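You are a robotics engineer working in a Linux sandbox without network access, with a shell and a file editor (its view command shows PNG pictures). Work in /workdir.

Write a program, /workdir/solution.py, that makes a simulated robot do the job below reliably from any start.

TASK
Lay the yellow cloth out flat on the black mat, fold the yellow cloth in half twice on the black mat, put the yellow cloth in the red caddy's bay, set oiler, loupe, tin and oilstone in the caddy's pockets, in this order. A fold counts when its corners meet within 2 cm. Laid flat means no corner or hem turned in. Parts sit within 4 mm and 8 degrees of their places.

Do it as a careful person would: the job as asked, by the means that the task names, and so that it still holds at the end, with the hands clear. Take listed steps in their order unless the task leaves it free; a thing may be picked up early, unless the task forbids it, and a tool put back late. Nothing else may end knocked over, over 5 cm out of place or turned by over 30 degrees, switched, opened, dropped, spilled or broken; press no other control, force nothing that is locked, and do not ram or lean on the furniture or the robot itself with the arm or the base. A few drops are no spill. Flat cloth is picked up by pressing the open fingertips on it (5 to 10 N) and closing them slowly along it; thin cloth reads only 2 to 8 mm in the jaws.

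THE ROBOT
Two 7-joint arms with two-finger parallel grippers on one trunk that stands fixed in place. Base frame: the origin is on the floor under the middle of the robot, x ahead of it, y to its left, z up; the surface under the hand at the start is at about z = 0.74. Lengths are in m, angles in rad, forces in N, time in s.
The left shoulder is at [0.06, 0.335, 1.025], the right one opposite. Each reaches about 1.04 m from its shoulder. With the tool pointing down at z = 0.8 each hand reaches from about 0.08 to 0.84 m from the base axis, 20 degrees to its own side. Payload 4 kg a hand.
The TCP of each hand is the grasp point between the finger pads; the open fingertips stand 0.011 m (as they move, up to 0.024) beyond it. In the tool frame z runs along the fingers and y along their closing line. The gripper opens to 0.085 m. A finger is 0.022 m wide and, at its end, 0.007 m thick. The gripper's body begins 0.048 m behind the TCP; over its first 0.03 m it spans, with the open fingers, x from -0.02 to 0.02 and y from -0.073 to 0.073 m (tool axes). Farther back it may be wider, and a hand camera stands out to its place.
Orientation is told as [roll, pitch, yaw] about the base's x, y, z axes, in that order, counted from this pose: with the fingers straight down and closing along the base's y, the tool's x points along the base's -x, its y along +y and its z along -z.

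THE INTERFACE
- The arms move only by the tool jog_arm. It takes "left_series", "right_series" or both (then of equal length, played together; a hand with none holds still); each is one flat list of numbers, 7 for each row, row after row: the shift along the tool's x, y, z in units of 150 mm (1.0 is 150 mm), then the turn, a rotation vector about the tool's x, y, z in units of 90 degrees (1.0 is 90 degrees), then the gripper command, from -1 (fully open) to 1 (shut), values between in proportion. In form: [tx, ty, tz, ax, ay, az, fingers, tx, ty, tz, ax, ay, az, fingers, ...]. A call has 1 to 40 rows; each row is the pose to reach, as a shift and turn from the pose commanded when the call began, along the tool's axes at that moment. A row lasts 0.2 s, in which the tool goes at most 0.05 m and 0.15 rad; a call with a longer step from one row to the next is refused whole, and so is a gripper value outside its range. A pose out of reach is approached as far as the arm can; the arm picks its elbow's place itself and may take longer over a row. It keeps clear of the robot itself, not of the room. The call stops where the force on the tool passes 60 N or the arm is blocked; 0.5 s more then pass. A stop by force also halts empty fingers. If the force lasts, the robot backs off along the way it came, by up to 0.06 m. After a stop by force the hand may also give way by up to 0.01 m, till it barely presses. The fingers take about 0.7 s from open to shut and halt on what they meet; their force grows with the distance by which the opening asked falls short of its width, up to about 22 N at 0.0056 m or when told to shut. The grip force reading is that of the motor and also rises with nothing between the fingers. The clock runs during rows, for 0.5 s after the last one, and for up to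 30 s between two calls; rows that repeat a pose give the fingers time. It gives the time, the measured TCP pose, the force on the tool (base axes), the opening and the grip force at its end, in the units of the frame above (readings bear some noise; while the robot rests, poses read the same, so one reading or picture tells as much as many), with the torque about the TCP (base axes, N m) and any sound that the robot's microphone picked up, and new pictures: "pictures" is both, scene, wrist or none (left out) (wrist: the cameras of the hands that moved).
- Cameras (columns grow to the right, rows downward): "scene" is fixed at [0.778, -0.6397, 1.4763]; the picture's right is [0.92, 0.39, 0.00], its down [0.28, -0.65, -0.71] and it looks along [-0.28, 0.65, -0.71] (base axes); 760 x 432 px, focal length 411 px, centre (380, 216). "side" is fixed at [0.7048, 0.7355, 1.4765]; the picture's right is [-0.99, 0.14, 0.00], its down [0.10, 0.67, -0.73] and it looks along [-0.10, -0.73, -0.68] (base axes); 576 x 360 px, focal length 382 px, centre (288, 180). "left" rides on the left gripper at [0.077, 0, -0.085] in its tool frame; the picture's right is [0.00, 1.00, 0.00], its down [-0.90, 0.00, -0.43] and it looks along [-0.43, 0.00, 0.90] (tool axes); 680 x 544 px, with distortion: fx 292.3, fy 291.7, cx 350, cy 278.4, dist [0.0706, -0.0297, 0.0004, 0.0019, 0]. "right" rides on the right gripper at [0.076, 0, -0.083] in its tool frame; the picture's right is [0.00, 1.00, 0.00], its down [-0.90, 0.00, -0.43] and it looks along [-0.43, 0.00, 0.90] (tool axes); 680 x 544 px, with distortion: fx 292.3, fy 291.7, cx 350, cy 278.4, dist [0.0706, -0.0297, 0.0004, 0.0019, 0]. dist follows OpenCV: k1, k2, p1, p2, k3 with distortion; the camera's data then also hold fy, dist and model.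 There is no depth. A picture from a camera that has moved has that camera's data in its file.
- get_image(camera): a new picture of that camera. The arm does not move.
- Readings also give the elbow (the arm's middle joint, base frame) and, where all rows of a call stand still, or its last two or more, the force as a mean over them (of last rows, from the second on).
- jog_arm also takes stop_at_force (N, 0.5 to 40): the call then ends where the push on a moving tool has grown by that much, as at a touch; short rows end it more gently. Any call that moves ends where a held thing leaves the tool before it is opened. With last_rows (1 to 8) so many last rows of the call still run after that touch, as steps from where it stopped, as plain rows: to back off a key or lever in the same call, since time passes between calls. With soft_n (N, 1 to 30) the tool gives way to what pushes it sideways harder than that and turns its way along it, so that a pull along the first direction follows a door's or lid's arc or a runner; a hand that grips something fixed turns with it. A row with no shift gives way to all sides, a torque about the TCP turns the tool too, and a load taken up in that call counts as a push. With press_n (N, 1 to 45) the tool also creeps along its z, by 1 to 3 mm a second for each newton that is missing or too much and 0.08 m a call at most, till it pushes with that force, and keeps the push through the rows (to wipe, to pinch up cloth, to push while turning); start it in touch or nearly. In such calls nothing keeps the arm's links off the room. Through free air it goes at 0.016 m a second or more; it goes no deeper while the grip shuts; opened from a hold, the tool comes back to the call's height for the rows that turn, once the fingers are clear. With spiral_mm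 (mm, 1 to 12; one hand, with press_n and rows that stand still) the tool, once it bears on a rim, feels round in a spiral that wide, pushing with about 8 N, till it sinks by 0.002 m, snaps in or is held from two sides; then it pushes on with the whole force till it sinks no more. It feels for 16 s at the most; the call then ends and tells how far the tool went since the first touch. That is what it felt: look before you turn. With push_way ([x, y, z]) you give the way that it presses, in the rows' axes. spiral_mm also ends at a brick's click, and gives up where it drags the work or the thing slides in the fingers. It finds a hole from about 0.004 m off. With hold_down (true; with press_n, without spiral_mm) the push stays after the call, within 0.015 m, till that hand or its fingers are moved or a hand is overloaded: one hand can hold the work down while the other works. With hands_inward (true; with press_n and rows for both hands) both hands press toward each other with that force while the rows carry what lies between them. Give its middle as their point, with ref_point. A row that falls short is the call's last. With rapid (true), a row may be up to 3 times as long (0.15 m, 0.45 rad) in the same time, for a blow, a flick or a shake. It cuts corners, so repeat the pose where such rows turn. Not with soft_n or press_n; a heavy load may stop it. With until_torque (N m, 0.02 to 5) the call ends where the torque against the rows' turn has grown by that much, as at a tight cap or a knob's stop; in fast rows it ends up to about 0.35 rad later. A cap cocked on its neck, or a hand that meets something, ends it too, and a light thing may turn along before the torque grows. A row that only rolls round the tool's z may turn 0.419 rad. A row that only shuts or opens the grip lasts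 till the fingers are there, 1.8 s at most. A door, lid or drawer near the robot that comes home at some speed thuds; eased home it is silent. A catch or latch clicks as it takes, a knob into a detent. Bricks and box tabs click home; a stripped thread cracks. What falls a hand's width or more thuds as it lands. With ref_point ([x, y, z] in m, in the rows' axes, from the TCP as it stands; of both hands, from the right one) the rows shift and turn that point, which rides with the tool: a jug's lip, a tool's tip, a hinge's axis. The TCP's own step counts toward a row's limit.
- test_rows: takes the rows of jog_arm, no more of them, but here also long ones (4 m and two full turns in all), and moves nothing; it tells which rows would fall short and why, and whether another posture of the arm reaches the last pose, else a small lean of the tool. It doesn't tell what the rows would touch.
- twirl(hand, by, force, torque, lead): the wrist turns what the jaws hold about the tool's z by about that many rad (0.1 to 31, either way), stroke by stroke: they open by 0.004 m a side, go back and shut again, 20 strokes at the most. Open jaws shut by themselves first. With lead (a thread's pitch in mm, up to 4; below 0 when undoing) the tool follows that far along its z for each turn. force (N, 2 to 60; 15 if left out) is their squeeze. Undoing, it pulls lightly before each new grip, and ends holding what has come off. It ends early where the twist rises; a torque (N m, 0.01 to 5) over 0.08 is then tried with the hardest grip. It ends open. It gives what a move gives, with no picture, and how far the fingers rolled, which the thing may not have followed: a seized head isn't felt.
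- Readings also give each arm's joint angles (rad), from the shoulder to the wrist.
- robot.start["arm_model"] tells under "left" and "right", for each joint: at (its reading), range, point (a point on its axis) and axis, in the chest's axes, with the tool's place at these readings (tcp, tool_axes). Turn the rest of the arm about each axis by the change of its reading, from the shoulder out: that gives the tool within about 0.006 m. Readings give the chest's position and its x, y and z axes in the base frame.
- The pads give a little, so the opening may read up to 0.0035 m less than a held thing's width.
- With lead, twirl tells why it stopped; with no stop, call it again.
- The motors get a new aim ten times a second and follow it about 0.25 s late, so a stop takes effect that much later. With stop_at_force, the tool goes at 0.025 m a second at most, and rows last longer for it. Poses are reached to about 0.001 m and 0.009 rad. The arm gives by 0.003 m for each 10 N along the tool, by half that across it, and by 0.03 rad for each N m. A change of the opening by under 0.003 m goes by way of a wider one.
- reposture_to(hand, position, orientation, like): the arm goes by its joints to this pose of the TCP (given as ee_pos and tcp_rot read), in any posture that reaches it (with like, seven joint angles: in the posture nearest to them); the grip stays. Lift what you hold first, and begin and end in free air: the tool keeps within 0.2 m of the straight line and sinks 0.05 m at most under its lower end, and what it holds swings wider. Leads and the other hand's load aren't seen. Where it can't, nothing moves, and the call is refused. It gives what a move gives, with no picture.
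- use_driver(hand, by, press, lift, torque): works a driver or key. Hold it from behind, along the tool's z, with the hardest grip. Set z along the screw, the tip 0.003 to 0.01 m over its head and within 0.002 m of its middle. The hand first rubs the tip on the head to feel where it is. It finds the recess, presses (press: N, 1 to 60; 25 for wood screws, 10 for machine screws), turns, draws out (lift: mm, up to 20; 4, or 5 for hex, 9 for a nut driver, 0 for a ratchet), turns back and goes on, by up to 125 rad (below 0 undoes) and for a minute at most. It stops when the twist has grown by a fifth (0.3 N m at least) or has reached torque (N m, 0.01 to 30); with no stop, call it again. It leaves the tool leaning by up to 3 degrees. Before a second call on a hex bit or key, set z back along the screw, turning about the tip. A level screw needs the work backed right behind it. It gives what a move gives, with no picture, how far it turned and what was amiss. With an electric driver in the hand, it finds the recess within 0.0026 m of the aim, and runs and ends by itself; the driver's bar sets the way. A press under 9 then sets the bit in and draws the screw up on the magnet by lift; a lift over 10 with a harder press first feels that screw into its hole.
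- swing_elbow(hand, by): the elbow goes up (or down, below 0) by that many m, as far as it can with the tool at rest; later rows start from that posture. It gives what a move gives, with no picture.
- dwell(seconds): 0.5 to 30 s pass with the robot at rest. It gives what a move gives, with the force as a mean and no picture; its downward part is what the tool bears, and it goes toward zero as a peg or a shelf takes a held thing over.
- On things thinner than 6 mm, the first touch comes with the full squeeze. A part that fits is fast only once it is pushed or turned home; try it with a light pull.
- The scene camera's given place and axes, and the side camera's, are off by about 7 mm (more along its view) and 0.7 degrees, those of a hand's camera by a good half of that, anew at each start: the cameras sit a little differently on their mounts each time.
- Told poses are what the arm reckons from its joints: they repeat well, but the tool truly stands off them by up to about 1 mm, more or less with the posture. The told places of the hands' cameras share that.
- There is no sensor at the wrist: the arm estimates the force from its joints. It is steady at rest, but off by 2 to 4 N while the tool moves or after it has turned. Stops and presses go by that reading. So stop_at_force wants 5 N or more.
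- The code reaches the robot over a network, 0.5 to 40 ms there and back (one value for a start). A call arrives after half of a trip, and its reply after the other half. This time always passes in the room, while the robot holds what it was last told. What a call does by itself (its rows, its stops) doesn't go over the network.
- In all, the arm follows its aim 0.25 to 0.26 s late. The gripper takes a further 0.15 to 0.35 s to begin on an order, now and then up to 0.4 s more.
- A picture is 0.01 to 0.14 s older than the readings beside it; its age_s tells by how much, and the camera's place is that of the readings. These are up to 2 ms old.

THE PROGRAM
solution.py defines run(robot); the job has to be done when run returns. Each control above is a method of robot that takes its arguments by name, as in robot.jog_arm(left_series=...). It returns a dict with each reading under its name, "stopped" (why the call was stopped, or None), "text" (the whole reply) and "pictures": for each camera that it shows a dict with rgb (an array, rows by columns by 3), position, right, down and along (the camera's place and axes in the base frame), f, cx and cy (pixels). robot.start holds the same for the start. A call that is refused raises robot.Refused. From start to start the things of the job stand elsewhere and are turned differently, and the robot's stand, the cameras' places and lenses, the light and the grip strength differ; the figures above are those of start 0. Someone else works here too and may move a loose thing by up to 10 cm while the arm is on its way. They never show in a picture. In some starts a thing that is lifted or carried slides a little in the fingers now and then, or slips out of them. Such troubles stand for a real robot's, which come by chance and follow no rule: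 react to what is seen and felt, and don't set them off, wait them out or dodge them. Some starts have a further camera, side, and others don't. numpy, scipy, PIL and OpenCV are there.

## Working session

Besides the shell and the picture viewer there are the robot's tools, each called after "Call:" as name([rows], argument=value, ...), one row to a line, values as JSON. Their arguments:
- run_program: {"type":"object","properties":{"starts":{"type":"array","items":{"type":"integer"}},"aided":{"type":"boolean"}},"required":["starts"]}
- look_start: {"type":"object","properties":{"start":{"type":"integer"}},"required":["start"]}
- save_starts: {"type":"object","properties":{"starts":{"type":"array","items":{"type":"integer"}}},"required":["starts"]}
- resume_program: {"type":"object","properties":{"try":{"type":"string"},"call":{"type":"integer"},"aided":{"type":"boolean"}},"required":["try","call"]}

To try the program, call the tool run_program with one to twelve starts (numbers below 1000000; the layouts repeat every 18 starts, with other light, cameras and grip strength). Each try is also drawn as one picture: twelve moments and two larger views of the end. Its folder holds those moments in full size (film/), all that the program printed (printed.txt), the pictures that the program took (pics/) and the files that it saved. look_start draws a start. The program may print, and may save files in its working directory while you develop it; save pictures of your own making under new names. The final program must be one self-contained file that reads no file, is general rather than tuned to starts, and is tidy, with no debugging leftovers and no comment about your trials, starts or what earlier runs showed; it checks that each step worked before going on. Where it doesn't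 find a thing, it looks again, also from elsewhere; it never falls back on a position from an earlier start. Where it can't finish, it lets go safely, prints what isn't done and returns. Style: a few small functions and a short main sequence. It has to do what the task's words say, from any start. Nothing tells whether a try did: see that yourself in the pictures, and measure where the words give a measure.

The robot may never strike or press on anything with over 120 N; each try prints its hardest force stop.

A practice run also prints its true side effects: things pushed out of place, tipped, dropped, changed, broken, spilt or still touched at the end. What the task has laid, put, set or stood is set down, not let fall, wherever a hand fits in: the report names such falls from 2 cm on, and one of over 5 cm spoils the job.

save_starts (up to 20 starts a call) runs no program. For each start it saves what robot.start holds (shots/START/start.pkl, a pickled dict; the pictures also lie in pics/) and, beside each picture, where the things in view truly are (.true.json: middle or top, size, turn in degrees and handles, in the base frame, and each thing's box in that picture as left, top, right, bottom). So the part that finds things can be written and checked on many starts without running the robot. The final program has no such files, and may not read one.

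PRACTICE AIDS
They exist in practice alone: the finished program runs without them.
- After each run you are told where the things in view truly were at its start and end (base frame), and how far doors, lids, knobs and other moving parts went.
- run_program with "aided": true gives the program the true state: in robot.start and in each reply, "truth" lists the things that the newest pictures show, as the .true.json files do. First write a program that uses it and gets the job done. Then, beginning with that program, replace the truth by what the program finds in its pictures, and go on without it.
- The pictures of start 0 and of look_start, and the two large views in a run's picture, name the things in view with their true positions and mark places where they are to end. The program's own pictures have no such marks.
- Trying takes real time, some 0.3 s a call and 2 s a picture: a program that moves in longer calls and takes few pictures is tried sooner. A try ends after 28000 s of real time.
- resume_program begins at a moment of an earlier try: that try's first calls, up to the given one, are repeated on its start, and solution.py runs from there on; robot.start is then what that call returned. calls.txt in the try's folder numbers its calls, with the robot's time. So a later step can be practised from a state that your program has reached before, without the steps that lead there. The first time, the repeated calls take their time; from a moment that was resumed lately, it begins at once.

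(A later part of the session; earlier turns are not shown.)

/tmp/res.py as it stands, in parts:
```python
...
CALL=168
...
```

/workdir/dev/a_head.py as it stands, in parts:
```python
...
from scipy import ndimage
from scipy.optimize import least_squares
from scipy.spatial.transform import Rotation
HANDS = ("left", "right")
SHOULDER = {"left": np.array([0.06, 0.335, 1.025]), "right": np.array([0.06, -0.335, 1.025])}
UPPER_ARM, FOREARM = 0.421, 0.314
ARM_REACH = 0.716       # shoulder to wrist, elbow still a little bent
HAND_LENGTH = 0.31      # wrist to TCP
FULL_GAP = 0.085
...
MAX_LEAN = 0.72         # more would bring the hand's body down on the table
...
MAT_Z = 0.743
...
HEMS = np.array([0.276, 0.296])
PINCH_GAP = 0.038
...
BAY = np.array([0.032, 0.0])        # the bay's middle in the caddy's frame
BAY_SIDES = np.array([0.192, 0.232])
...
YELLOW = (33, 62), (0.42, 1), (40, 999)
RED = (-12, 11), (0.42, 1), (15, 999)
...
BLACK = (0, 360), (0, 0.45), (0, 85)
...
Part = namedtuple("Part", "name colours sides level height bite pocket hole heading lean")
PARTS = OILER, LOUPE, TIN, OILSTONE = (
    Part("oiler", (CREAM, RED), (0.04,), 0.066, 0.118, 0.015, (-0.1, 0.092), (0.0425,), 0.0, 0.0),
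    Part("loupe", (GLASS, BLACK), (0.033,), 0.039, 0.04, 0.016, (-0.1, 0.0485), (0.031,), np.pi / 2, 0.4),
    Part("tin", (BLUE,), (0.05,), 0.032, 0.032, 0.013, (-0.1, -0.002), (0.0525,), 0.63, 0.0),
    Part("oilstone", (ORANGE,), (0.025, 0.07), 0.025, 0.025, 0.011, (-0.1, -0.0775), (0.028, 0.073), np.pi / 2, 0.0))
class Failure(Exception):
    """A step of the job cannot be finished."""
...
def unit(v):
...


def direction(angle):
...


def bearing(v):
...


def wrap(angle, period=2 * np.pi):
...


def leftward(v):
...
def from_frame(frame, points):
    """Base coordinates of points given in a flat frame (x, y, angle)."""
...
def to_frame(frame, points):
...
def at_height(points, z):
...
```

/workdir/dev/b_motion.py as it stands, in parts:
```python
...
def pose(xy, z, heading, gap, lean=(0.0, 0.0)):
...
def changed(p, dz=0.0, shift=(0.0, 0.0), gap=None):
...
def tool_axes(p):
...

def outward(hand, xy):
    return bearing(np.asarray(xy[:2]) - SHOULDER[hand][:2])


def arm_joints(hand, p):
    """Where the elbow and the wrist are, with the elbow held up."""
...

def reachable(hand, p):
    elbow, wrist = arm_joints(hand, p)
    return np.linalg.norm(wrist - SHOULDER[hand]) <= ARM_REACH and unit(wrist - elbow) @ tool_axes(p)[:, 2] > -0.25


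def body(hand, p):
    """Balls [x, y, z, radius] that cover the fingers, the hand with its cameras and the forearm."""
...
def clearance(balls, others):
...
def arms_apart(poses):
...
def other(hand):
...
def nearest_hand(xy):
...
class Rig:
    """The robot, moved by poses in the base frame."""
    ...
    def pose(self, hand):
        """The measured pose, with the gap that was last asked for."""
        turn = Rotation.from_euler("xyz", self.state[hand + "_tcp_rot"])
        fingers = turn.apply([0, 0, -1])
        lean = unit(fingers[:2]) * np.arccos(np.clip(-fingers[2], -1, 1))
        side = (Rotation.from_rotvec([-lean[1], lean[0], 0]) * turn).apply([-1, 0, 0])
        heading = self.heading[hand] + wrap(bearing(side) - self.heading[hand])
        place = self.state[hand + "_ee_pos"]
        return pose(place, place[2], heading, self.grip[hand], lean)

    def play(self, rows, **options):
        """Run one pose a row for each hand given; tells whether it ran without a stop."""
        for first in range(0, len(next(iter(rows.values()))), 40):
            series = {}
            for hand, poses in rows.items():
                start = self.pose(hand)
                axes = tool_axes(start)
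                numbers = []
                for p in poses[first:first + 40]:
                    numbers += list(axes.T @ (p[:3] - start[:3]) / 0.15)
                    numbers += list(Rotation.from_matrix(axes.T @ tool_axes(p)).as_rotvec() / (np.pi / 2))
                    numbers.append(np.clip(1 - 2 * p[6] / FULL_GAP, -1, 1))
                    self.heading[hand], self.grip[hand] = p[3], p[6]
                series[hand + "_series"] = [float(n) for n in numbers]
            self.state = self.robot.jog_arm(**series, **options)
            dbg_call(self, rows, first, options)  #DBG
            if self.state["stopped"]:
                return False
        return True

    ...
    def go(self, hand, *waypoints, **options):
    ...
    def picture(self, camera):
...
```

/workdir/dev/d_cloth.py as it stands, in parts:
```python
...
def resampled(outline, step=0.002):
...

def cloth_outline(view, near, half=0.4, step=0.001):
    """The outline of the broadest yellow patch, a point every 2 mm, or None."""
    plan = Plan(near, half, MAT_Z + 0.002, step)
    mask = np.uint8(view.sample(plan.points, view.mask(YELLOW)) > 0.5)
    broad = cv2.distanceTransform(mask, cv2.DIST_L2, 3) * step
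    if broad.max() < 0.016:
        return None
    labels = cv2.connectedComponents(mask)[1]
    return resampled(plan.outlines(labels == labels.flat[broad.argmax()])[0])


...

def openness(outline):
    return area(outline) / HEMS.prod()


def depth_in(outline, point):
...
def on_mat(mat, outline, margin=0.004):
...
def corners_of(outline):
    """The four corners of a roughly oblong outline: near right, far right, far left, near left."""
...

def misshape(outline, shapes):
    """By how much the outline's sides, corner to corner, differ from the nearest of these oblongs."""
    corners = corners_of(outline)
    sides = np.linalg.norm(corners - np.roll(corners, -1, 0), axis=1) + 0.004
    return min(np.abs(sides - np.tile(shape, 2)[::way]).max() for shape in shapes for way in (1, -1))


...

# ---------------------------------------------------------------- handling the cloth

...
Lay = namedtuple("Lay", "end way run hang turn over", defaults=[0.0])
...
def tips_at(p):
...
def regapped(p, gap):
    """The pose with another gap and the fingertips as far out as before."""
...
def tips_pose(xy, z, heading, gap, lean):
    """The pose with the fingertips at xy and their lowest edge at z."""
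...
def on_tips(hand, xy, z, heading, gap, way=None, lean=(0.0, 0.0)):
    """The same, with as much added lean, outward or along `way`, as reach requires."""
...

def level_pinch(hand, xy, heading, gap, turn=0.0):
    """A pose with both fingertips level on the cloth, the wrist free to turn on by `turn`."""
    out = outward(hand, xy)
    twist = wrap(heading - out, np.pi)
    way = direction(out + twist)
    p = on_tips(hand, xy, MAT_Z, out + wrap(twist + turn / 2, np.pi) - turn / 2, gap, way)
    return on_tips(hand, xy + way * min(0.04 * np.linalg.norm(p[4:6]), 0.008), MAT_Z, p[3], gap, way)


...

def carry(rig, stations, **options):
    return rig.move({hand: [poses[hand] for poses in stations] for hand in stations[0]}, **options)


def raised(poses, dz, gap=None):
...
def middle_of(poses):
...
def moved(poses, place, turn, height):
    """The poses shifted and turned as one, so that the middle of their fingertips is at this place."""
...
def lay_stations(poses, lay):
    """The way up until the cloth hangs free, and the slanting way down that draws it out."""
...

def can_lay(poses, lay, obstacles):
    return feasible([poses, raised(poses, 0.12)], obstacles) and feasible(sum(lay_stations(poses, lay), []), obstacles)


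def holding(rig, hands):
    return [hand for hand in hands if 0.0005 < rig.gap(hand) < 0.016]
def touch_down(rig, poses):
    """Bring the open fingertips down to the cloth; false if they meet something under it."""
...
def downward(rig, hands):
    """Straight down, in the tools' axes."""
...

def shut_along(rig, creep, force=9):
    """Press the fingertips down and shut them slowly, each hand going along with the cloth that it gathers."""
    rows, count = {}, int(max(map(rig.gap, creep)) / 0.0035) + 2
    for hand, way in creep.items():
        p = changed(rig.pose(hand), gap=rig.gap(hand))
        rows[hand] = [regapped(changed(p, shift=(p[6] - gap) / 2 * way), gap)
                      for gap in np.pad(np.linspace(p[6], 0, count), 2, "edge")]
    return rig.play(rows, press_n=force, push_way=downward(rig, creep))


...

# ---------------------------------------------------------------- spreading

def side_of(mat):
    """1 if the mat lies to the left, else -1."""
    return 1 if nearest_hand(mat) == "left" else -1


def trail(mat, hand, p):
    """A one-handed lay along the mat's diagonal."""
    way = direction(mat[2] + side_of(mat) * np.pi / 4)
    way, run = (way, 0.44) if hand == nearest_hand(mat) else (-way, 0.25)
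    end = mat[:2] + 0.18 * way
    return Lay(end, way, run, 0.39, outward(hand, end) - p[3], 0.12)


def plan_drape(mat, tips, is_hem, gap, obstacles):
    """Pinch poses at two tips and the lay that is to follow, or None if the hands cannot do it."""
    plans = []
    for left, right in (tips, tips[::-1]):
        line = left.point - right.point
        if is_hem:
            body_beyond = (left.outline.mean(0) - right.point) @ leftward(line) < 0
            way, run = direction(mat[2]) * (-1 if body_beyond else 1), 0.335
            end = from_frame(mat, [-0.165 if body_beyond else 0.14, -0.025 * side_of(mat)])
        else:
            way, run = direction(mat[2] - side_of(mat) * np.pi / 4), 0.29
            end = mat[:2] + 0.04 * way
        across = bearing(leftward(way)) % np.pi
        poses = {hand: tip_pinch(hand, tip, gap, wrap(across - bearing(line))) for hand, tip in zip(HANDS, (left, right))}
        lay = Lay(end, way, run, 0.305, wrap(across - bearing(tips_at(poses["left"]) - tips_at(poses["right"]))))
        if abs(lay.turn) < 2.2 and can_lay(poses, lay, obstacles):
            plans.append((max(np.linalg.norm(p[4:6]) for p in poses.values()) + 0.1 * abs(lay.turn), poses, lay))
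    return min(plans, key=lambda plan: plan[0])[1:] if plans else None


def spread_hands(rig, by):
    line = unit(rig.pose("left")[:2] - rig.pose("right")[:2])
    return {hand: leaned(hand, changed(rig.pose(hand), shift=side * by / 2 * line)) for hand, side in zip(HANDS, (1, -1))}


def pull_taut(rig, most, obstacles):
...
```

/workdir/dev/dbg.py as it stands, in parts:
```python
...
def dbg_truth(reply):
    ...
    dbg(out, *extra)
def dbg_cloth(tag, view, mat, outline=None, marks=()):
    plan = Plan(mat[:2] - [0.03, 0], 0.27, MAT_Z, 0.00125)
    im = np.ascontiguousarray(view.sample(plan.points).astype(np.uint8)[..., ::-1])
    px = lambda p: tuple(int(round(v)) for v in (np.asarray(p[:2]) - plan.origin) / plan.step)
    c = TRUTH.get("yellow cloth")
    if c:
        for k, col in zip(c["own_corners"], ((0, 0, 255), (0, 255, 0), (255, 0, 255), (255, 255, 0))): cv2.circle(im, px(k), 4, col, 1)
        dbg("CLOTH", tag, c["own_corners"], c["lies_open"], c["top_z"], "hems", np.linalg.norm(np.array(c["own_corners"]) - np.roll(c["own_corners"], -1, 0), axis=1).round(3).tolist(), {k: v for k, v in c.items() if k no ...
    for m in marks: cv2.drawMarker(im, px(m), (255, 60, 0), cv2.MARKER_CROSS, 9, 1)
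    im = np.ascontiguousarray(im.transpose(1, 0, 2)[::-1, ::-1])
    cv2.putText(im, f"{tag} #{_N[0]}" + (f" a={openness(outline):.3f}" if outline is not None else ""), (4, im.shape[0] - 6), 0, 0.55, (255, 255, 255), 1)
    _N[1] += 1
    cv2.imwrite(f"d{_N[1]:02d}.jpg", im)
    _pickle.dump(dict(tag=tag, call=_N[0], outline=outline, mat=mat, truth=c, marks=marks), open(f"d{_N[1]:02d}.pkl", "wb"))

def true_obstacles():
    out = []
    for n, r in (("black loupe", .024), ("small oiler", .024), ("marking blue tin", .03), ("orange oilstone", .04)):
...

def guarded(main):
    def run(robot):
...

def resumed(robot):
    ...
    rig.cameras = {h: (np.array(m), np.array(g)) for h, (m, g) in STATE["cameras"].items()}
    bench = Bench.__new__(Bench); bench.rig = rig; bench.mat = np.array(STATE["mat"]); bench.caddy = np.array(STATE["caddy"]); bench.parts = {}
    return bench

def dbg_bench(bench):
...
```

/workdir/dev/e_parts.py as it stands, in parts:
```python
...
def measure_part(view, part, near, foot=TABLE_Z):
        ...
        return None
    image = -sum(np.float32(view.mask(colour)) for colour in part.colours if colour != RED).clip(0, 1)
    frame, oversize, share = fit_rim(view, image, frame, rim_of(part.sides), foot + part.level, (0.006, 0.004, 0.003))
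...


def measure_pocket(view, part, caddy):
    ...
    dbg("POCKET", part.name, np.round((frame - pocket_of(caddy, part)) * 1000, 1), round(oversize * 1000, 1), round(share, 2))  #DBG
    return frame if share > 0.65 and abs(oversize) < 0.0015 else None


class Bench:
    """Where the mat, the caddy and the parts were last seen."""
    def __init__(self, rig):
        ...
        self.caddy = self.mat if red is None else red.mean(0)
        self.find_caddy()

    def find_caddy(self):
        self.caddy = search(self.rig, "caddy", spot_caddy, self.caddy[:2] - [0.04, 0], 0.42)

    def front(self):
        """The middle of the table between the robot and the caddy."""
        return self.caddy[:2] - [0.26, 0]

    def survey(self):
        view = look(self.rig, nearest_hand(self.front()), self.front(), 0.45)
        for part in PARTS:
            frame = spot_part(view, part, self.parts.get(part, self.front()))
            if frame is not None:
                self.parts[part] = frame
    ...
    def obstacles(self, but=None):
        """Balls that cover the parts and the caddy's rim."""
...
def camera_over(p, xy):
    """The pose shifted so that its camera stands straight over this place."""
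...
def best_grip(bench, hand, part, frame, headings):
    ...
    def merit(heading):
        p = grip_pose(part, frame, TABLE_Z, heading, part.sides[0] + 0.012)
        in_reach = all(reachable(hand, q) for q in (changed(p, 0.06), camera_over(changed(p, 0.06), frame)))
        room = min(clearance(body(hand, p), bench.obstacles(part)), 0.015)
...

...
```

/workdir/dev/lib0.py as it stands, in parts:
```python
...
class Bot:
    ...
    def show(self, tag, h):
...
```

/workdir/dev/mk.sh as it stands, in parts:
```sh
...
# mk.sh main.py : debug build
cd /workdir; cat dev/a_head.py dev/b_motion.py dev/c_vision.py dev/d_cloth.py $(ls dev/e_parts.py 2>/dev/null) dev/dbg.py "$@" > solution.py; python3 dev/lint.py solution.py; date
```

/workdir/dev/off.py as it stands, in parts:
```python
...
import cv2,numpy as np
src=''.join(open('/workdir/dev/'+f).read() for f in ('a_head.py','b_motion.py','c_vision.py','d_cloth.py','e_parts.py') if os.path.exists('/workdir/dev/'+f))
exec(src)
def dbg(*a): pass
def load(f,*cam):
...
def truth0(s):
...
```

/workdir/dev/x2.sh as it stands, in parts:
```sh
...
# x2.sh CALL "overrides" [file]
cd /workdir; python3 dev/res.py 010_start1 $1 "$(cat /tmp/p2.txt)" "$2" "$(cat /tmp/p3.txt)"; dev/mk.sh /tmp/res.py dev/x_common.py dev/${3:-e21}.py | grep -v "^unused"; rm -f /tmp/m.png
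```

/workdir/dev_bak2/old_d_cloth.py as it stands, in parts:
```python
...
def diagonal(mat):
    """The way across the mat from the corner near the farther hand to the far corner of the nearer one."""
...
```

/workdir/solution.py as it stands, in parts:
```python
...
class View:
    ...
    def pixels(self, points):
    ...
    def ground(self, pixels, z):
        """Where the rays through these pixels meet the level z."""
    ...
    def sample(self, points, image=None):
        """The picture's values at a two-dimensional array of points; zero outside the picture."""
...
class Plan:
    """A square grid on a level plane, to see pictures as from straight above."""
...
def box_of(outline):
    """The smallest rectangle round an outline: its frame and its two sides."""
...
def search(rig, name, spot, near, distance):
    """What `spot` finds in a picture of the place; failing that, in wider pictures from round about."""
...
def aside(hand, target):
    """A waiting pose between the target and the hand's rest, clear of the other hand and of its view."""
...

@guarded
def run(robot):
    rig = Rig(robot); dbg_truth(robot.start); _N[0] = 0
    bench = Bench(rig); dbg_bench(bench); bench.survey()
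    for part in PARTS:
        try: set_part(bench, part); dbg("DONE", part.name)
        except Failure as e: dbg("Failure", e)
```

```bash
cd /workdir; python3 - <<'E'
import re
def sub(f,a,b,n=1):
    s=open('dev/'+f).read(); assert a in s,(f,a); open('dev/'+f,'w').write(s.replace(a,b) if n==0 else s.replace(a,b,n))
sub('a_head.py','import least_squares','import least_squares, minimize')
sub('a_head.py','PARTS = OILER, LOUPE, TIN, OILSTONE = (','PARTS = (')
sub('a_head.py','ARM_REACH = 0.716       # shoulder to wrist, elbow still a little bent','ARM_REACH = 0.716       # shoulder to wrist, elbow still a little bent\nARM_FOLDED = 0.27       # the same, elbow nearly fully bent')
sub('b_motion.py','''def outward(hand, xy):''','''def attitude(axes, near):
    """The heading, of those that fit the one closest to `near`, and the lean of a tool with these axes."""
    lean = unit(axes[:2, 2]) * np.arccos(np.clip(-axes[2, 2], -1, 1))
    side = Rotation.from_rotvec([-lean[1], lean[0], 0]).apply(axes[:, 0])
    return near + wrap(bearing(side) - near), lean


def outward(hand, xy):''')
sub('b_motion.py','''        turn = Rotation.from_euler("xyz", self.state[hand + "_tcp_rot"])
        fingers = turn.apply([0, 0, -1])
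        lean = unit(fingers[:2]) * np.arccos(np.clip(-fingers[2], -1, 1))
        side = (Rotation.from_rotvec([-lean[1], lean[0], 0]) * turn).apply([-1, 0, 0])
        heading = self.heading[hand] + wrap(bearing(side) - self.heading[hand])
''','''        axes = Rotation.from_euler("xyz", self.state[hand + "_tcp_rot"]).as_matrix() * [-1, 1, -1]
        heading, lean = attitude(axes, self.heading[hand])
''')
sub('b_motion.py','''def reachable(hand, p):
    elbow, wrist = arm_joints(hand, p)
    return np.linalg.norm(wrist - SHOULDER[hand]) <= ARM_REACH and''','''def stretch(hand, p):
    return np.linalg.norm(arm_joints(hand, p)[1] - SHOULDER[hand])


def reachable(hand, p):
    elbow, wrist = arm_joints(hand, p)
    return stretch(hand, p) <= ARM_REACH and''')

s=open('dev/d_cloth.py').read()
a=s.index('def cloth_outline'); b=s.index('def openness')
s=s[:a]+'''def spot_cloth(view):
    """The outline of the broadest yellow patch, a point every 2 mm, or None."""
    plan = Plan(view.ground(view.centre, MAT_Z)[0], 0.45, MAT_Z + 0.002, 0.001)
    mask = np.uint8(view.sample(plan.points, view.mask(YELLOW)) > 0.5)
    broad = cv2.distanceTransform(mask, cv2.DIST_L2, 3) * plan.step
    if broad.max() < 0.016:
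        return None
    labels = cv2.connectedComponents(mask)[1]
    outline = resampled(plan.outlines(labels == labels.flat[broad.argmax()])[0])
    LAST[:] = [view, outline]  #DBG
    return outline


'''+s[b:]
a=s.index('def misshape'); b=s.index('# ---------------------------------------------------------------- handling the cloth')
s=s[:a]+'''def sides_of(outline):
    """The distances from corner to corner: right, far, left and near side."""
    corners = corners_of(outline)
    return np.linalg.norm(corners - np.roll(corners, -1, 0), axis=1)


def lies_flat(mat, outline):
    """Whether the whole cloth shows, each hem at its full length."""
    short = min(np.max(np.tile(hems, 2) - sides_of(outline)) for hems in (HEMS, HEMS[::-1]))
    dbg("FLAT?", round(openness(outline), 3), sides_of(outline).round(3), on_mat(mat, outline))  #DBG
    return on_mat(mat, outline) and openness(outline) > 0.97 and short < 0.009


class Tip:
    """A point of the cloth's outline, with the outline's inner angle there and the way inward."""

    def __init__(self, outline, index, arm=8):
        self.outline, self.index, self.point = outline, index, outline[index]
        start = bearing(outline[(index + arm) % len(outline)] - self.point)
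        self.angle = (bearing(outline[index - arm] - self.point) - start) % (2 * np.pi)
        self.inward, self.depth = start + self.angle / 2, 0.008


def tips_of(outline, widest=2.4):
    """The outline's tips; two that lie close together are approached askew, so that a pinch takes only one."""
    tips = [Tip(outline, index) for index in range(len(outline))]
    least = ndimage.minimum_filter1d([tip.angle for tip in tips], 17, mode="wrap")
    tips = [tip for tip, angle in zip(tips, least) if tip.angle == angle < widest]
    for first, second in zip(tips, tips[1:] + tips[:1]):
        close = np.linalg.norm(first.point - second.point) < 0.042
        if close and depth_in(outline, (first.point + second.point) / 2) < -0.003:
            first.inward, second.inward = first.inward - 0.6, second.inward + 0.6
            first.depth = second.depth = 0.004
    return tips


def hem_doubt(first, second):
    """How little the outline from one tip on to the next looks like a whole hem with two clean corners."""
    run = np.roll(first.outline, -first.index, 0)[:(second.index - first.index) % len(first.outline)]
    chord = second.point - first.point
    bulge = np.abs((run - first.point) @ leftward(unit(chord))).max()
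    length = np.linalg.norm(chord) + 0.003
    misfit = max(HEMS[0] - length, 0) / 0.02 + max(length - HEMS[1], 0) / 0.006
    skew = sum(max((tip.angle - 1.75) / 0.25, (1.5 - tip.angle) / 0.6, 0) ** 2 for tip in (first, second))
    return misfit ** 2 + (bulge / 0.018) ** 2 + skew


def pairs_to_try(outline, held):
    """Pairs of tips to lift the cloth by, best first: likely hems, then tips that lie far apart."""
    ranked, opened = [], openness(outline) > 0.6
    for first, second in itertools.permutations(tips_of(outline), 2):
        length = np.linalg.norm(first.point - second.point)
        again = sum(any(np.linalg.norm(tip.point - xy) < 0.06 for xy in held) for tip in (first, second))
        doubt = hem_doubt(first, second) + (2 * again if opened else 20 * (again == 2) + 5 * (len(held) == 1))
        if doubt < (40 if opened else 9):
            ranked.append((doubt - 40, True, (first, second)))
        if first.angle < second.angle and length > 0.19:
            ranked.append((20 - 30 * length + 20 * (again == 2) + max(first.angle, 1.7) + max(second.angle, 1.7), False, (first, second)))
    return sorted(ranked, key=lambda entry: entry[0])


'''+s[b:]
a=s.index('def level_pinch'); b=s.index('def carry(')
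s=s[:a]+'''def level_pinch(hand, xy, heading, gap, turn=0.0, lean=0.0):
    """A pose with both fingertips level on the cloth, the wrist free to turn on by `turn`."""
    out = outward(hand, xy)
    twist = wrap(heading - out, np.pi)
    way = direction(out + twist)
    p = on_tips(hand, xy, MAT_Z, out + wrap(twist + turn / 2, np.pi) - turn / 2, gap, way, lean * way)
    return on_tips(hand, xy + way * min(0.04 * np.linalg.norm(p[4:6]), 0.008), MAT_Z, p[3], gap, way, lean * way)


def tip_pinch(hand, tip, deeper=0.0, turn=0.0, gap=PINCH_GAP):
    """A pose with a finger on either side of a tip, turned off that as little as reach allows."""
    out, spot = outward(hand, tip.point), tip.point + (tip.depth + deeper) * direction(tip.inward)
    for heading in out + wrap(tip.inward - out, np.pi) * np.linspace(1, 0, 11):
        p = level_pinch(hand, spot, heading, gap + 2 * deeper, turn)
        if np.linalg.norm(p[4:6]) < 0.55:
            break
    return p


def feasible(stations, obstacles):
    """Whether the hands can take each of these sets of poses, clear of each other and of the things about."""
    for poses in stations:
        for hand, p in poses.items():
            too_flat = p[2] < MAT_Z + 0.05 and np.linalg.norm(p[4:6]) > MAX_LEAN
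            if too_flat or not reachable(hand, p) or stretch(hand, p) < ARM_FOLDED or clearance(body(hand, p), obstacles) < 0.002:
                return False
        if len(poses) == 2 and arms_apart(poses) < 0.008:
            return False
    return True


'''+s[b:]
a=s.index('def shut_along'); b=s.index('# ---------------------------------------------------------------- spreading')
s=s[:a]+'''def shut_along(rig, poses):
    """Press the fingertips down and shut them slowly; false if cloth that springs off a finger cuts that short."""
    rows, count = {}, int(max(map(rig.gap, poses)) / 0.0035) + 2
    for hand, p in poses.items():
        p = changed(p, rig.pose(hand)[2] - regapped(p, rig.gap(hand))[2])
        rows[hand] = [regapped(p, gap) for gap in np.pad(np.linspace(rig.gap(hand), 0, count), 2, "edge")]
    return rig.play(rows, press_n=9, push_way=downward(rig, poses))


def rise(rig, hands, *heights, gap=None, **options):
    return carry(rig, [raised(rig.poses(hands), dz, gap) for dz in heights], **options)


def pinch(rig, poses):
    """Press the open fingertips on the cloth, shut them along it and lift a little; true if all hands hold it."""
    if touch_down(rig, poses) and any(shut_along(rig, poses) for _ in range(12)) and holding(rig, poses) == list(poses):
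        rise(rig, poses, 0.022, gap=0, speed=0.04)
        if holding(rig, poses) == list(poses):
            return True
    dbg("PINCH FAILED")  #DBG
    let_go(rig, poses)
    return False


def let_go(rig, hands):
    """Open and rise; gives the places of the fingertips."""
    poses = rig.poses(hands)
    gap = max([PINCH_GAP] + [rig.gap(hand) + 0.008 for hand in hands if rig.grip[hand] == 0])
    carry(rig, [raised(poses, 0, gap)])
    carry(rig, [raised(poses, dz, gap) for dz in (0.015, 0.035, 0.12)])
    return [tips_at(p)[:2] for p in poses.values()]


def lay_out(rig, mat, hands, stations, speed):
    """Lay the held cloth down and let go; a hand that is left holding it alone trails it over the mat."""
    up, down = stations
    if not (carry(rig, up, speed=speed, hold=2) and carry(rig, down, speed=speed)):
        dbg("SLIP", rig.state["stopped"])  #DBG
        if len(hands) == 2 and len(holding(rig, hands)) == 1:
            return trail(rig, mat, *holding(rig, hands))
    return let_go(rig, hands)


def side_of(mat):
    """1 if the mat lies to the left, else -1."""
    return 1 if nearest_hand(mat) == "left" else -1


def trail(rig, mat, hand):
    """Let the cloth hang from one hand and lay it down along the mat's diagonal."""
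    way = direction(mat[2] + side_of(mat) * np.pi / 4)
    way, run = (way, 0.44) if hand == nearest_hand(mat) else (-way, 0.25)
    end, p = mat[:2] + 0.17 * way, rig.pose(hand)
    rig.go(other(hand), max((aside(other(hand), xy) for xy in (p, end, end - run * way)), key=lambda q: abs(q[1])))
    return lay_out(rig, mat, [hand], lay_stations({hand: p}, Lay(end, way, run, 0.39, outward(hand, end) - p[3], 0.12)), 0.21)


'''+'''# ---------------------------------------------------------------- spreading

def plan_drape(bench, tips, is_hem, deeper):
    """Pinch poses at two tips and the lay that is to follow, or None if the hands cannot do it."""
    mat, plans = bench.mat, []
    for left, right in (tips, tips[::-1]):
        line = left.point - right.point
        if is_hem:
            body_beyond = (left.outline.mean(0) - right.point) @ leftward(line) < 0
            way, run = direction(mat[2]) * (-1 if body_beyond else 1), 0.35
            end = from_frame(mat, [-0.17 if body_beyond else 0.135, -0.025 * side_of(mat)])
        else:
            way, run = direction(mat[2] - side_of(mat) * np.pi / 4), 0.29
            end = mat[:2] + 0.03 * way
        across = bearing(leftward(way)) % np.pi
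        poses = {hand: tip_pinch(hand, tip, deeper, wrap(across - bearing(line))) for hand, tip in zip(HANDS, (left, right))}
        lay = Lay(end, way, run, 0.315, wrap(across - bearing(tips_at(poses["left"]) - tips_at(poses["right"]))))
        if abs(lay.turn) < 2.2 and feasible(sum(lay_stations(poses, lay), [poses, raised(poses, 0.12)]), bench.obstacles()):
            plans.append((max(np.linalg.norm(p[4:6]) for p in poses.values()) + 0.1 * abs(lay.turn), poses, lay))
    return min(plans, key=lambda plan: plan[0])[1:] if plans else None


def drape(bench, outline, held, deeper):
    """Let the cloth hang between both hands and lay it out; gives where they let go, None without a fit pair of tips."""
    rig = bench.rig
    for cost, is_hem, tips in pairs_to_try(outline, held)[:10]:
        plan = plan_drape(bench, tips, is_hem, deeper)
        dbg("PAIR", round(cost, 2), is_hem, [(np.round(t.point, 3).tolist(), round(t.angle, 2)) for t in tips], plan is not None)  #DBG
        if plan:
            poses, lay = plan
            dbg_cloth(f"{'hem' if is_hem else 'far'} {cost + 40 * is_hem:.1f}", bench, poses)  #DBG
            return lay_out(rig, bench.mat, HANDS, lay_stations(rig.poses(), lay), 0.18) if pinch(rig, poses) else []
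    return None


def shake_out(bench, outline, held, misses):
    """Pinch an outlying tip and trail the cloth over the mat by it; gives where the hand let go."""
    away, plans = np.mean(held or outline, axis=0), []
    for hand in (nearest_hand(bench.mat), other(nearest_hand(bench.mat))):
        for tip in sorted(tips_of(outline, np.pi), key=lambda tip: 0.04 * tip.angle - np.linalg.norm(tip.point - away)):
            poses = {hand: tip_pinch(hand, tip, 0.004 * (misses % 3))}
            if feasible([poses], bench.obstacles() + [0, 0, 0, 0.008]):
                plans.append(poses)
    if not plans:
        raise Failure("no hand can get at the cloth")
    poses = plans[misses % len(plans)]
    dbg_cloth("one", bench, poses)  #DBG
    return trail(bench.rig, bench.mat, *poses) if pinch(bench.rig, poses) else []


def smooth(bench, outline, way):
    """Draw the cloth over the mat by its near (-1) or far (1) corners, which pulls the wrinkles out."""
    rig, mat, corners = bench.rig, bench.mat, corners_of(outline)
    leading = corners[[3, 0] if way < 0 else [2, 1]]
    spots = [corner + 0.036 * unit(corners.mean(0) - corner) for corner in leading]
    poses = {hand: on_tips(hand, spot, MAT_Z, outward(hand, spot), 0.02) for hand, spot in zip(HANDS, spots)}
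    turn = wrap(mat[2] + np.pi / 2 - bearing(leading[0] - leading[1]))
    dbg_cloth(f"drag {way}", bench, poses)  #DBG
    for reach in ((-0.158, -0.145, -0.13) if way < 0 else (0.15, 0.13, 0.11)):
        ends = moved(poses, from_frame(mat, [reach, -0.025 * side_of(mat)]), turn, 0.0)
        if feasible([poses, ends], bench.obstacles()):
            if touch_down(rig, poses):
                carry(rig, [raised(poses, -0.0005)], speed=0.02, hold=1)
                halfway = moved(poses, (middle_of(poses) + middle_of(ends)) / 2, turn / 2, 0.0)
                carry(rig, [raised(halfway, -0.0005), raised(ends, -0.0005)], speed=0.05)
            rise(rig, HANDS, 0.02, 0.12)
            return


def spread(bench):
    """Work the cloth until it lies flat on the near part of the mat; gives its outline."""
    mat, held, drags, misses = bench.mat, [], 0, 0
    for attempt in range(40):
        outline = bench.see_cloth()
        frame = box_of(outline)[0]
        nearer_half, square_on = to_frame(mat, frame[:2])[0] < -0.015, abs(wrap(frame[2] - mat[2], np.pi / 2)) < 0.3
        if lies_flat(mat, outline) and square_on and (nearer_half or drags == 3):
            return outline
        if openness(outline) > 0.8 and square_on and drags < (2 if nearer_half else 3):
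            smooth(bench, outline, 1 if nearer_half else -1)
            held, drags = [], drags + 1
            continue
        stalled = attempt % 6 == 5 and openness(outline) < 0.6 or misses > 2
        ends = drape(bench, outline, held, 0.004 * misses) if on_mat(mat, frame[:2]) and not stalled else None
        if ends is None:
            ends = shake_out(bench, outline, held, misses)
        if ends and not on_mat(mat, frame[:2]):
            bench.survey()
        if ends:
            held, bench.cloth = ends, mat[:2]
        drags, misses = 0, 0 if ends else misses + 1
    raise Failure("the cloth could not be laid flat")


# ---------------------------------------------------------------- folding

def arranged(wishes, obstacles):
    """Poses for both hands' (xy, z, heading, lean), leaned off that as little as reach and room allow."""
    def poses(more, gap):
        return {hand: tips_pose(xy, z, heading, gap, lean + extra)
                for (hand, (xy, z, heading, lean)), extra in zip(wishes.items(), more.reshape(2, 2))}

    def slack(more):
        opened = poses(more, PINCH_GAP)
        reach = [ARM_REACH - 0.002 - stretch(hand, p) for hand, p in opened.items()]
        room = [clearance(body(hand, p), obstacles) - 0.005 for hand, p in opened.items()]
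        return 10 * np.array([arms_apart(opened) - 0.01, *reach, *room])

    best = minimize(lambda more: more @ more, np.zeros(4), constraints={"type": "ineq", "fun": slack},
                    method="SLSQP", options={"maxiter": 25, "ftol": 1e-4})
    return poses(best.x, 0.0)


def end_pinches(corners):
    """Pinch poses at the near corners of the strip: the left hand at its crease, the right one at its hems."""
    along = bearing(corners[1:3].mean(0) - corners[[0, 3]].mean(0))
    grips = ("left", corners[3], along - np.pi / 4, 0.003), ("right", corners[0], along + np.pi / 4, 0.009)
    return {hand: level_pinch(hand, corner + depth * direction(inward), inward, 0.06, lean=0.7)
            for hand, corner, inward, depth in grips}


def strip_place(bench):
    """The frame where the once-folded cloth is to lie, so that both hands have room at its near end."""
    middle = np.clip(0.02 - bench.mat[1], -0.03, 0.11)
    spots = sorted(itertools.product((-0.025, -0.005, 0.015), np.arange(-0.03, 0.12, 0.02)), key=lambda s: s[0] + abs(s[1] - middle))
    places = [np.array([*from_frame(bench.mat, spot), bench.mat[2]]) for spot in spots]
    corners = np.array([[-1, -1], [1, -1], [1, 1], [-1, 1]]) * [0.158, 0.07]
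    return next((place for place in places if feasible([end_pinches(from_frame(place, corners))], bench.obstacles())), places[-1])


def halving_stations(bench, poses):
    """The way up until the halves hang together, a quarter turn, and the way down that lays them out to the left."""
    def station(xy, share, height, lean):
        frame = [*xy, share * turn]
        return arranged({hand: (from_frame(frame, tips_at(p)[:2] - middle), MAT_Z + height, p[3] + frame[2], lean * way)
                         for hand, p in poses.items()}, bench.obstacles())

    place, middle = strip_place(bench), middle_of(poses)
    way = leftward(direction(place[2]))
    turn = wrap(place[2] - bearing(side_of(bench.mat) * (tips_at(poses["left"]) - tips_at(poses["right"]))))
    start = place[:2] - 0.158 * way
    up = [station(middle, 0, height, 0) for height in (0.08, 0.15)]
    up += [station(middle + share * (start - middle), share, 0.15, 0.3 * share) for share in (0.25, 0.5, 0.75, 1)]
    down = [station(start + run * way, 1, *rest) for run, *rest in ((0, 0.135, 0.3), (0.11, 0.097, 0.4), (0.205, 0.014, 0.4))]
    return up, down


def fold_once(bench, outline):
    """Pinch the middles of the side hems, so that the halves hang together, and lay them down as a strip."""
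    corners = corners_of(outline)
    middles = corners[2:].mean(0), corners[:2].mean(0)
    line = unit(middles[0] - middles[1])
    poses = {}
    for hand, middle, side in zip(HANDS, middles, (1, -1)):
        spot = middle - side * (0.012 - depth_in(outline, middle)) * line - 0.002 * leftward(line)
        poses[hand] = level_pinch(hand, spot, bearing(line), 0.04, -side_of(bench.mat) * np.pi / 2)
    dbg_cloth("fold1", bench, poses)  #DBG
    if feasible([poses], bench.obstacles()) and pinch(bench.rig, poses):
        lay_out(bench.rig, bench.mat, HANDS, halving_stations(bench, bench.rig.poses()), 0.1)


def rolled_over(poses, way, share, places, height, gap=0.0):
    """The hands that hold the strip's end, at these places and turned over along `way` by this share."""
    axis, result = at_height(leftward(way), 0.0), {}
    for hand, xy in places.items():
        axes = tool_axes(poses[hand])
        side = np.sign(axis @ axes[:, 2])
        splay = Rotation.from_rotvec(0.5 * share * side * unit(np.cross(axes[:, 2], axis)))
        roll = Rotation.from_euler("z", 0.8 * share ** 2 * side)
        turned = Rotation.from_rotvec(1.05 * share * axis) * splay * Rotation.from_matrix(axes) * roll
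        heading, lean = attitude(turned.as_matrix(), poses[hand][3])
        result[hand] = on_tips(hand, xy, MAT_Z + height, heading, gap, way, lean)
    return result


def far_corners(rig, way):
    """The corners at the strip's lying end, each seen from the hand on its side; None if they do not show."""
    outlines = [spot_cloth(rig.picture(hand)) for hand in HANDS]
    if any(outline is None for outline in outlines):
        return None
    return np.array([outline[np.argmax(outline @ (way + side * leftward(way)))] for outline, side in zip(outlines, (0.7, -0.7))])


def slacken(rig, poses, way, ends):
    """Bring the hands closer until the hem between them no longer pulls; gives their places."""
    def pull():
        return np.subtract(rig.state["right_ft_force"], rig.state["left_ft_force"])[:2] @ leftward(way) / 2

    for _ in range(5):
        before, ends = pull(), ends + np.outer([-0.002, 0.002], leftward(way))
        carry(rig, [rolled_over(poses, way, 1, dict(zip(HANDS, ends)), 0.04)])
        dbg("PULL", before, pull())  #DBG
        if before - pull() < 1:
            break
    return ends


def lay_over(rig, poses, way, far):
    """Carry the lifted end of the strip over to these far corners and let go, first of the crease, then of the hems."""
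    across, starts = leftward(way), np.array([tips_at(rig.pose(hand))[:2] for hand in HANDS])
    half = (tips_at(poses["left"]) - tips_at(poses["right"]))[:2] / 2 + 0.3 * ((far[0] - far[1]) @ way) * way
    ends = far.mean(0) - 0.035 * way + 0.002 * across + np.outer([1, -1], half)
    arc = (0.5, 0.75, 0.11), (0.9, 1, 0.06), (1, 1, 0.04)
    if carry(rig, [rolled_over(poses, way, share, dict(zip(HANDS, starts + part * (ends - starts))), height)
                   for part, share, height in arc], speed=0.07):
        places = {"left": slacken(rig, poses, way, ends)[0], "right": far[1] - 0.029 * way + 0.029 * across}
        for hand, xy in places.items():
            carry(rig, [rolled_over(poses, way, 1, {hand: xy}, 0.04, gap) for gap in (0, 0, 0, 0.008, 0.018, 0.035)], speed=0.04)
        carry(rig, [{hand: changed(rig.pose(hand), 0.02, side * across) for hand, side in zip(HANDS, (0.03, -0.03))}], speed=0.05)


def fold_again(bench, outline):
    """Lift the strip's near end, which draws the strip within reach, and lay that end on the other."""
    rig, corners = bench.rig, corners_of(outline)
    poses, way = end_pinches(corners), unit(corners[1:3].mean(0) - corners[[0, 3]].mean(0))
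    dbg_cloth("fold2", bench, poses)  #DBG
    if not (feasible([poses], bench.obstacles()) and pinch(rig, poses)):
        return
    poses = rig.poses()
    starts = np.array([tips_at(p)[:2] for p in poses.values()]) + np.outer([0.003, -0.003], leftward(way))
    drawn = starts - (to_frame(bench.mat, starts.mean(0))[0] + 0.228) * way
    lift = [rolled_over(poses, way, share, dict(zip(HANDS, places)), height)
            for share, places, height in ((0.15, starts, 0.06), (0.4, drawn, 0.15))]
    far = far_corners(rig, way) if carry(rig, lift, speed=0.07) else None
    dbg_held("far", far)  #DBG
    if far is not None:
        lay_over(rig, poses, way, far)
    let_go(rig, HANDS)


def is_strip(mat, outline):
    """Whether the cloth lies folded once, corner on corner."""
    sides = sides_of(outline)
    dbg("STRIP?", round(openness(outline), 3), sides.round(3), box_of(outline)[1].round(3))  #DBG
    return on_mat(mat, outline) and sides[::2].min() > HEMS[0] - 0.02 and np.all(np.abs(sides[1::2] - 0.13) < 0.025)


def is_packet(outline):
    """Whether the cloth lies folded twice, corner on corner."""
    sides = box_of(outline)[1]
    dbg("PACKET?", round(openness(outline), 3), sides_of(outline).round(3), sides.round(3))  #DBG
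    return 0.2 < openness(outline) < 0.3 and sides.max() < 0.175


def in_bay(caddy, outline):
    return np.all(np.abs(to_frame(caddy, outline) - BAY) < BAY_SIDES / 2)


def stow(bench, outline):
    """Take the folded cloth by its four corners together and draw it over the rim into the bay."""
    rig, corners, hand = bench.rig, corners_of(outline), nearest_hand(bench.caddy)
    tip = Tip(outline, np.linalg.norm(outline - corners[1], axis=1).argmin(), 40)
    poses = {hand: tip_pinch(hand, tip, 0.005, gap=0.06)}
    dbg_cloth("stow", bench, poses)  #DBG
    if not (feasible([poses], bench.obstacles()) and pinch(rig, poses)):
        return
    route = [(-0.03, 0.19, 0.06, 0), (-0.06, 0.11, 0.07, 0), (-0.04, 0, 0.06, 0), (0.03, -0.065, 0.035, 0)]
    route += [(0.06, -0.075, 0.008, gap) for gap in (0, 0.012, 0.022, 0.036)]
    p, begun = poses[hand], to_frame(bench.caddy, tip.point)[1]
    rig.go(hand, *[on_tips(hand, from_frame(bench.caddy, BAY + [x, y]), MAT_Z + height, p[3], gap)
                   for x, y, height, gap in route if y < max(begun, -0.06)], speed=0.08)
    bench.cloth = let_go(rig, poses)[0] + 0.09 * direction(tip.inward)


def put_cloth_away(bench):
    """Spread, fold and stow the cloth, beginning anew whenever a step does not come out right."""
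    steps = (("lay the cloth flat", None, lambda outline: lies_flat(bench.mat, outline)),
             ("fold the cloth", fold_once, lambda outline: is_strip(bench.mat, outline)),
             ("fold the cloth again", fold_again, lambda outline: is_packet(outline) and on_mat(bench.mat, outline, 0)),
             ("put the cloth in the bay", stow, lambda outline: is_packet(outline) and in_bay(bench.caddy, outline)))
    for _ in range(1):
        outline = spread(bench)
        for _, step, worked in steps[1:]:
            step(bench, outline)
            outline = bench.see_cloth()
            if not worked(outline):
                break
        else:
            dbg_cloth("end", bench)  #DBG
            return
    dbg_cloth("bad", bench)  #DBG
    raise Failure("the cloth could not be folded and stowed")
'''
s=s.replace('''def can_lay(poses, lay, obstacles):
    return feasible([poses, raised(poses, 0.12)], obstacles) and feasible(sum(lay_stations(poses, lay), []), obstacles)


''','')
open('dev/d_cloth.py','w').write(s)
sub('b_motion.py','''    def play(self''','''    def poses(self, hands=HANDS):
        return {hand: self.pose(hand) for hand in hands}

    def play(self''')
sub('e_parts.py','''        self.find_caddy()

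''','''        self.find_caddy()
        self.survey()
        self.cloth = self.front()

    def see_cloth(self):
        """The cloth's outline, seen from about straight above."""
        for _ in range(3):
            aim, outline = self.cloth, search(self.rig, "cloth", spot_cloth, self.cloth, 0.46)
            self.cloth = box_of(outline)[0][:2]
            if np.linalg.norm(self.cloth - aim) < 0.08:
                break
        return outline

''')
sub('e_parts.py','''    image = -sum(np.float32(view.mask(colour)) for colour in part.colours if colour != RED).clip(0, 1)''','''    image = np.log(view.rgb.max(2) + 20) if BLACK in part.colours else -np.float32(view.mask(part.colours[0]))''')
sub('e_parts.py','share > 0.65 and abs(oversize) < 0.0015','share > 0.65 and abs(oversize) < 0.0025')
sub('e_parts.py','''        in_reach = all(reachable(hand, q) for q in (changed(p, 0.06), camera_over(changed(p, 0.06), frame)))''','''        in_reach = all(reachable(hand, q) and stretch(hand, q) > ARM_FOLDED for q in (changed(p, 0.06), camera_over(p, frame)))''')
s=open('dev/dbg.py').read()
a=s.index('def dbg_cloth'); b=s.index('def true_obstacles')
s=s[:a]+'''def dbg_cloth(tag, bench, poses={}):
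    view, outline = LAST; mid = box_of(outline)[0][:2]
    half = 0.25 if openness(outline) > 0.31 or tag[:3] in ("one", "far", "hem") else 0.125
    plan = Plan(bench.mat[:2] - [0.02, 0] if on_mat(bench.mat, mid) and half > 0.2 else mid, half, MAT_Z + 0.002, half / 220)
    im = np.ascontiguousarray(view.sample(plan.points).clip(0, 255).astype(np.uint8)[..., ::-1])
    px = lambda p: tuple(int(round(v)) for v in (np.asarray(p[:2]) - plan.origin) / plan.step)
    c = TRUTH.get("yellow cloth")
    if c:
        k = np.array(c["own_corners"])
        for q, col in zip(k, ((0, 0, 255), (0, 255, 0), (255, 0, 255), (255, 255, 0))): cv2.circle(im, px(view.ground(view.pixels(q), MAT_Z + 0.002)[0]), 5, col, 2)
        dbg("CLOTH", tag, c["own_corners"], c["lies_open"], c["top_z"], "hems", np.linalg.norm((k - np.roll(k, -1, 0))[:, :2], axis=1).round(3).tolist(), "spread", np.linalg.norm((k[:, None] - k)[..., :2], axis=2).max().round(3), f"#{_N[0]}")
    else: dbg("CLOTH", tag, "[[]]", round(openness(outline), 2), f"#{_N[0]}")
    for p in poses.values():
        for s in (1, -1): cv2.line(im, *[px(from_frame([*tips_at(p)[:2], p[3]], [x, s * (p[6] / 2 + 0.003)])) for x in (-0.011, 0.011)], (255, 60, 0), 2)
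    im = np.ascontiguousarray(im.transpose(1, 0, 2)[::-1, ::-1])
    cv2.putText(im, f"{tag} #{_N[0]} a={openness(outline):.3f}", (4, im.shape[0] - 6), 0, 0.7, (255, 255, 255), 2)
    _N[1] += 1
    cv2.imwrite(f"d{_N[1]:02d}.jpg", im)
    _pickle.dump(dict(tag=tag, call=_N[0], outline=outline, mat=bench.mat, truth=c, poses=poses, parts={p.name: f for p, f in bench.parts.items()}), open(f"d{_N[1]:02d}.pkl", "wb"))

def dbg_held(tag, x=None):
    c = TRUTH.get("yellow cloth")
    dbg("HELD", tag, x is not None and np.round(np.array(x) * 1000).astype(int).tolist(), c and np.round((np.array(c["own_corners"]) - [0, 0, MAT_Z]) * 1000).astype(int).tolist())

'''+s[s.index('def guarded'):]
s=s.replace('''bench.parts = {}
''','''bench.parts = {p: np.array(STATE["parts"][p.name]) for p in PARTS if p.name in STATE["parts"]}; bench.cloth = np.array(STATE["cloth"])
''')
open('dev/dbg.py','w').write(s)
open('dev/res.py','w').write('''import sys,re,glob,pickle,numpy as np
# res.py TRY CALL [lines] : constants for a resumed run -> /tmp/res.py
d=f'/workdir/runs/{sys.argv[1]}'; call=int(sys.argv[2])
m=re.search(r'^STATE (.*)$',open(d+'/log.txt').read(),re.M) or re.search(r'^STATE=(.*)$',open(d+'/solution.py').read(),re.M)
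S=eval(m[1]); P=min((pickle.load(open(f,'rb')) for f in glob.glob(d+'/d*.pkl')),key=lambda p:abs(p['call']-call))
S['parts']={k:np.round(v,4).tolist() for k,v in P['parts'].items()}; S['cloth']=((P['outline'].min(0)+P['outline'].max(0))/2).round(3).tolist()
open('/tmp/res.py','w').write(f"\\nSTATE={S}\\nCALL={call}\\n"+'\\n'.join(sys.argv[3:])+'\\n')
''')
open('dev/e23.py','w').write('''
@guarded
def run(robot):
    rig = Rig(robot); dbg_truth(robot.start); _N[0] = 0
    bench = Bench(rig); dbg_bench(bench)
    put_cloth_away(bench)
''')
E
cat > dev/ed.py <<'E'
def sub(f,a,b,n=1):
    s=open('/workdir/dev/'+f).read(); assert a in s,(f,a); open('/workdir/dev/'+f,'w').write(s.replace(a,b) if n==0 else s.replace(a,b,n))
def between(f,a,b,new):
    s=open('/workdir/dev/'+f).read(); i=s.index(a); j=s.index(b,i+1) if b else len(s); open('/workdir/dev/'+f,'w').write(s[:i]+new+s[j:])
E
cat >> dev/off.py <<'E'
OILER,LOUPE,TIN,OILSTONE=PARTS; LAST=[]
def dbg_cloth(*a): pass
NM={"oiler": "small oiler", "loupe": "black loupe", "tin": "marking blue tin", "oilstone": "orange oilstone"}
def bench_of(s):
    t=truth0(s); b=Bench.__new__(Bench); b.mat=np.r_[t['black mat']['top'][:2],0]; b.caddy=b.mat+[0.03,-0.355,0]
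    b.parts={p:np.r_[t[NM[p.name]]['centre'][:2],np.radians(t[NM[p.name]].get('turn',0))] for p in PARTS if NM[p.name] in t}
    return b
E
dev/mk.sh dev/e23.py
cat > /tmp/t.py <<'E'
exec(open('/workdir/dev/off.py').read())
way=np.array([1.,0]); across=leftward(way)
for s in range(18):
    b=bench_of(s); mat=b.mat; ob=b.obstacles(); pl=strip_place(b)
    mid=from_frame(mat,[-0.04,-0.025*side_of(mat)])
    P1={h:level_pinch(h,mid+[0,sd*0.136],np.pi/2,0.04,-side_of(mat)*np.pi/2) for h,sd in zip(HANDS,(1,-1))}
    up,down=halving_stations(b,{h:regapped(p,0) for h,p in P1.items()})
    c=from_frame(pl,np.array([[-1, -1], [1, -1], [1, 1], [-1, 1]]) * [0.148, 0.062]); P=end_pinches(c)
    st_=np.array([tips_at(p)[:2] for p in P.values()]); dr=st_-(to_frame(mat,st_.mean(0))[0]+0.228)*way
    S=[rolled_over(P,way,t,dict(zip(HANDS,x)),h) for t,x,h in ((.15,st_,.06),(.27,(st_+dr)/2,.105),(.4,dr,.15),(.75,dr+.082*way,.11),(1,dr+.163*way,.04))]
    print(s,to_frame(mat,pl[:2]).round(3),feasible([P1],ob),[round(np.linalg.norm(p[4:6]),2) for p in P1.values()],feasible(up+down,ob),feasible([P],ob),[round(min(clearance(body(h,p),ob) for h,p in q.items()),3) for q in S],[p[4].round(2) for p in S[-1].values()],round(min(arms_apart(q) for q in S),3))
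E
python3 /tmp/t.py | sed 's/np.float64//g'
```

```text
UNDEFINED CALL in resumed
UNDEFINED STATE in resumed
UNDEFINED STATE in resumed
UNDEFINED STATE in resumed
UNDEFINED STATE in resumed
UNDEFINED STATE in resumed
UNDEFINED STATE in resumed
unused: ['set_part', 'resumed']
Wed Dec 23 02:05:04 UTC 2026
0 [-0.025 -0.03 ] True [(0.0), (0.06)] True True [(0.089), (0.126), (0.173), (0.143), (0.032)] [(-0.34), (-0.34)] 0.088
1 [-0.025  0.03 ] True [(0.0), (0.0)] True True [(0.06), (0.105), (0.154), (0.138), (0.055)] [(-0.34), (-0.34)] 0.088
2 [-0.025 -0.01 ] True [(0.0), (0.0)] True True [(0.063), (0.104), (0.153), (0.141), (0.041)] [(-0.34), (-0.34)] 0.088
3 [-0.025  0.01 ] True [(0.0), (0.0)] True True [(0.074), (0.12), (0.17), (0.152), (0.046)] [(-0.34), (-0.34)] 0.088
4 [-0.025 -0.03 ] True [(0.0), (0.06)] True True [(0.061), (0.111), (0.149), (0.116), (0.032)] [(-0.34), (-0.34)] 0.088
5 [-0.025 -0.01 ] True [(0.0), (0.06)] True True [(0.064), (0.11), (0.142), (0.102), (0.043)] [(-0.32), (-0.32)] 0.088
6 [ 0.015 -0.03 ] True [(0.0), (0.22)] True True [(0.072), (0.103), (0.125), (0.108), (0.033)] [(-0.28), (-0.28)] 0.088
7 [-0.025 -0.03 ] True [(0.0), (0.0)] True True [(0.072), (0.101), (0.124), (0.12), (0.032)] [(-0.34), (-0.34)] 0.088
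8 [-0.025 -0.03 ] True [(0.0), (0.0)] True True [(0.084), (0.114), (0.155), (0.143), (0.032)] [(-0.34), (-0.34)] 0.088
9 [-0.025 -0.03 ] True [(0.0), (0.0)] True True [(0.069), (0.086), (0.12), (0.106), (0.032)] [(-0.34), (-0.34)] 0.088
10 [ 0.015 -0.03 ] True [(0.0), (0.0)] True True [(0.069), (0.101), (0.143), (0.1), (0.032)] [(-0.34), (-0.34)] 0.088
11 [-0.025 -0.03 ] True [(0.0), (0.06)] True True [(0.093), (0.136), (0.167), (0.115), (0.032)] [(-0.34), (-0.34)] 0.088
12 [-0.025  0.11 ] True [(0.34), (0.0)] True True [(0.175), (0.196), (0.229), (0.205), (0.11)] [(-0.34), (-0.34)] 0.088
13 [-0.025 -0.03 ] True [(0.0), (0.0)] True True [(0.071), (0.107), (0.151), (0.132), (0.032)] [(-0.34), (-0.34)] 0.088
14 [-0.025 -0.03 ] True [(0.0), (0.0)] True True [(0.126), (0.167), (0.199), (0.143), (0.032)] [(-0.34), (-0.34)] 0.088
15 [-0.025 -0.01 ] True [(0.0), (0.0)] True True [(0.067), (0.117), (0.163), (0.141), (0.041)] [(-0.34), (-0.34)] 0.088
16 [-0.025 -0.03 ] True [(0.0), (0.06)] True True [(0.069), (0.111), (0.16), (0.116), (0.032)] [(-0.34), (-0.34)] 0.088
17 [-0.025 -0.03 ] True [(0.0), (0.0)] True True [(0.097), (0.14), (0.183), (0.143), (0.032)] [(-0.34), (-0.34)] 0.088
```

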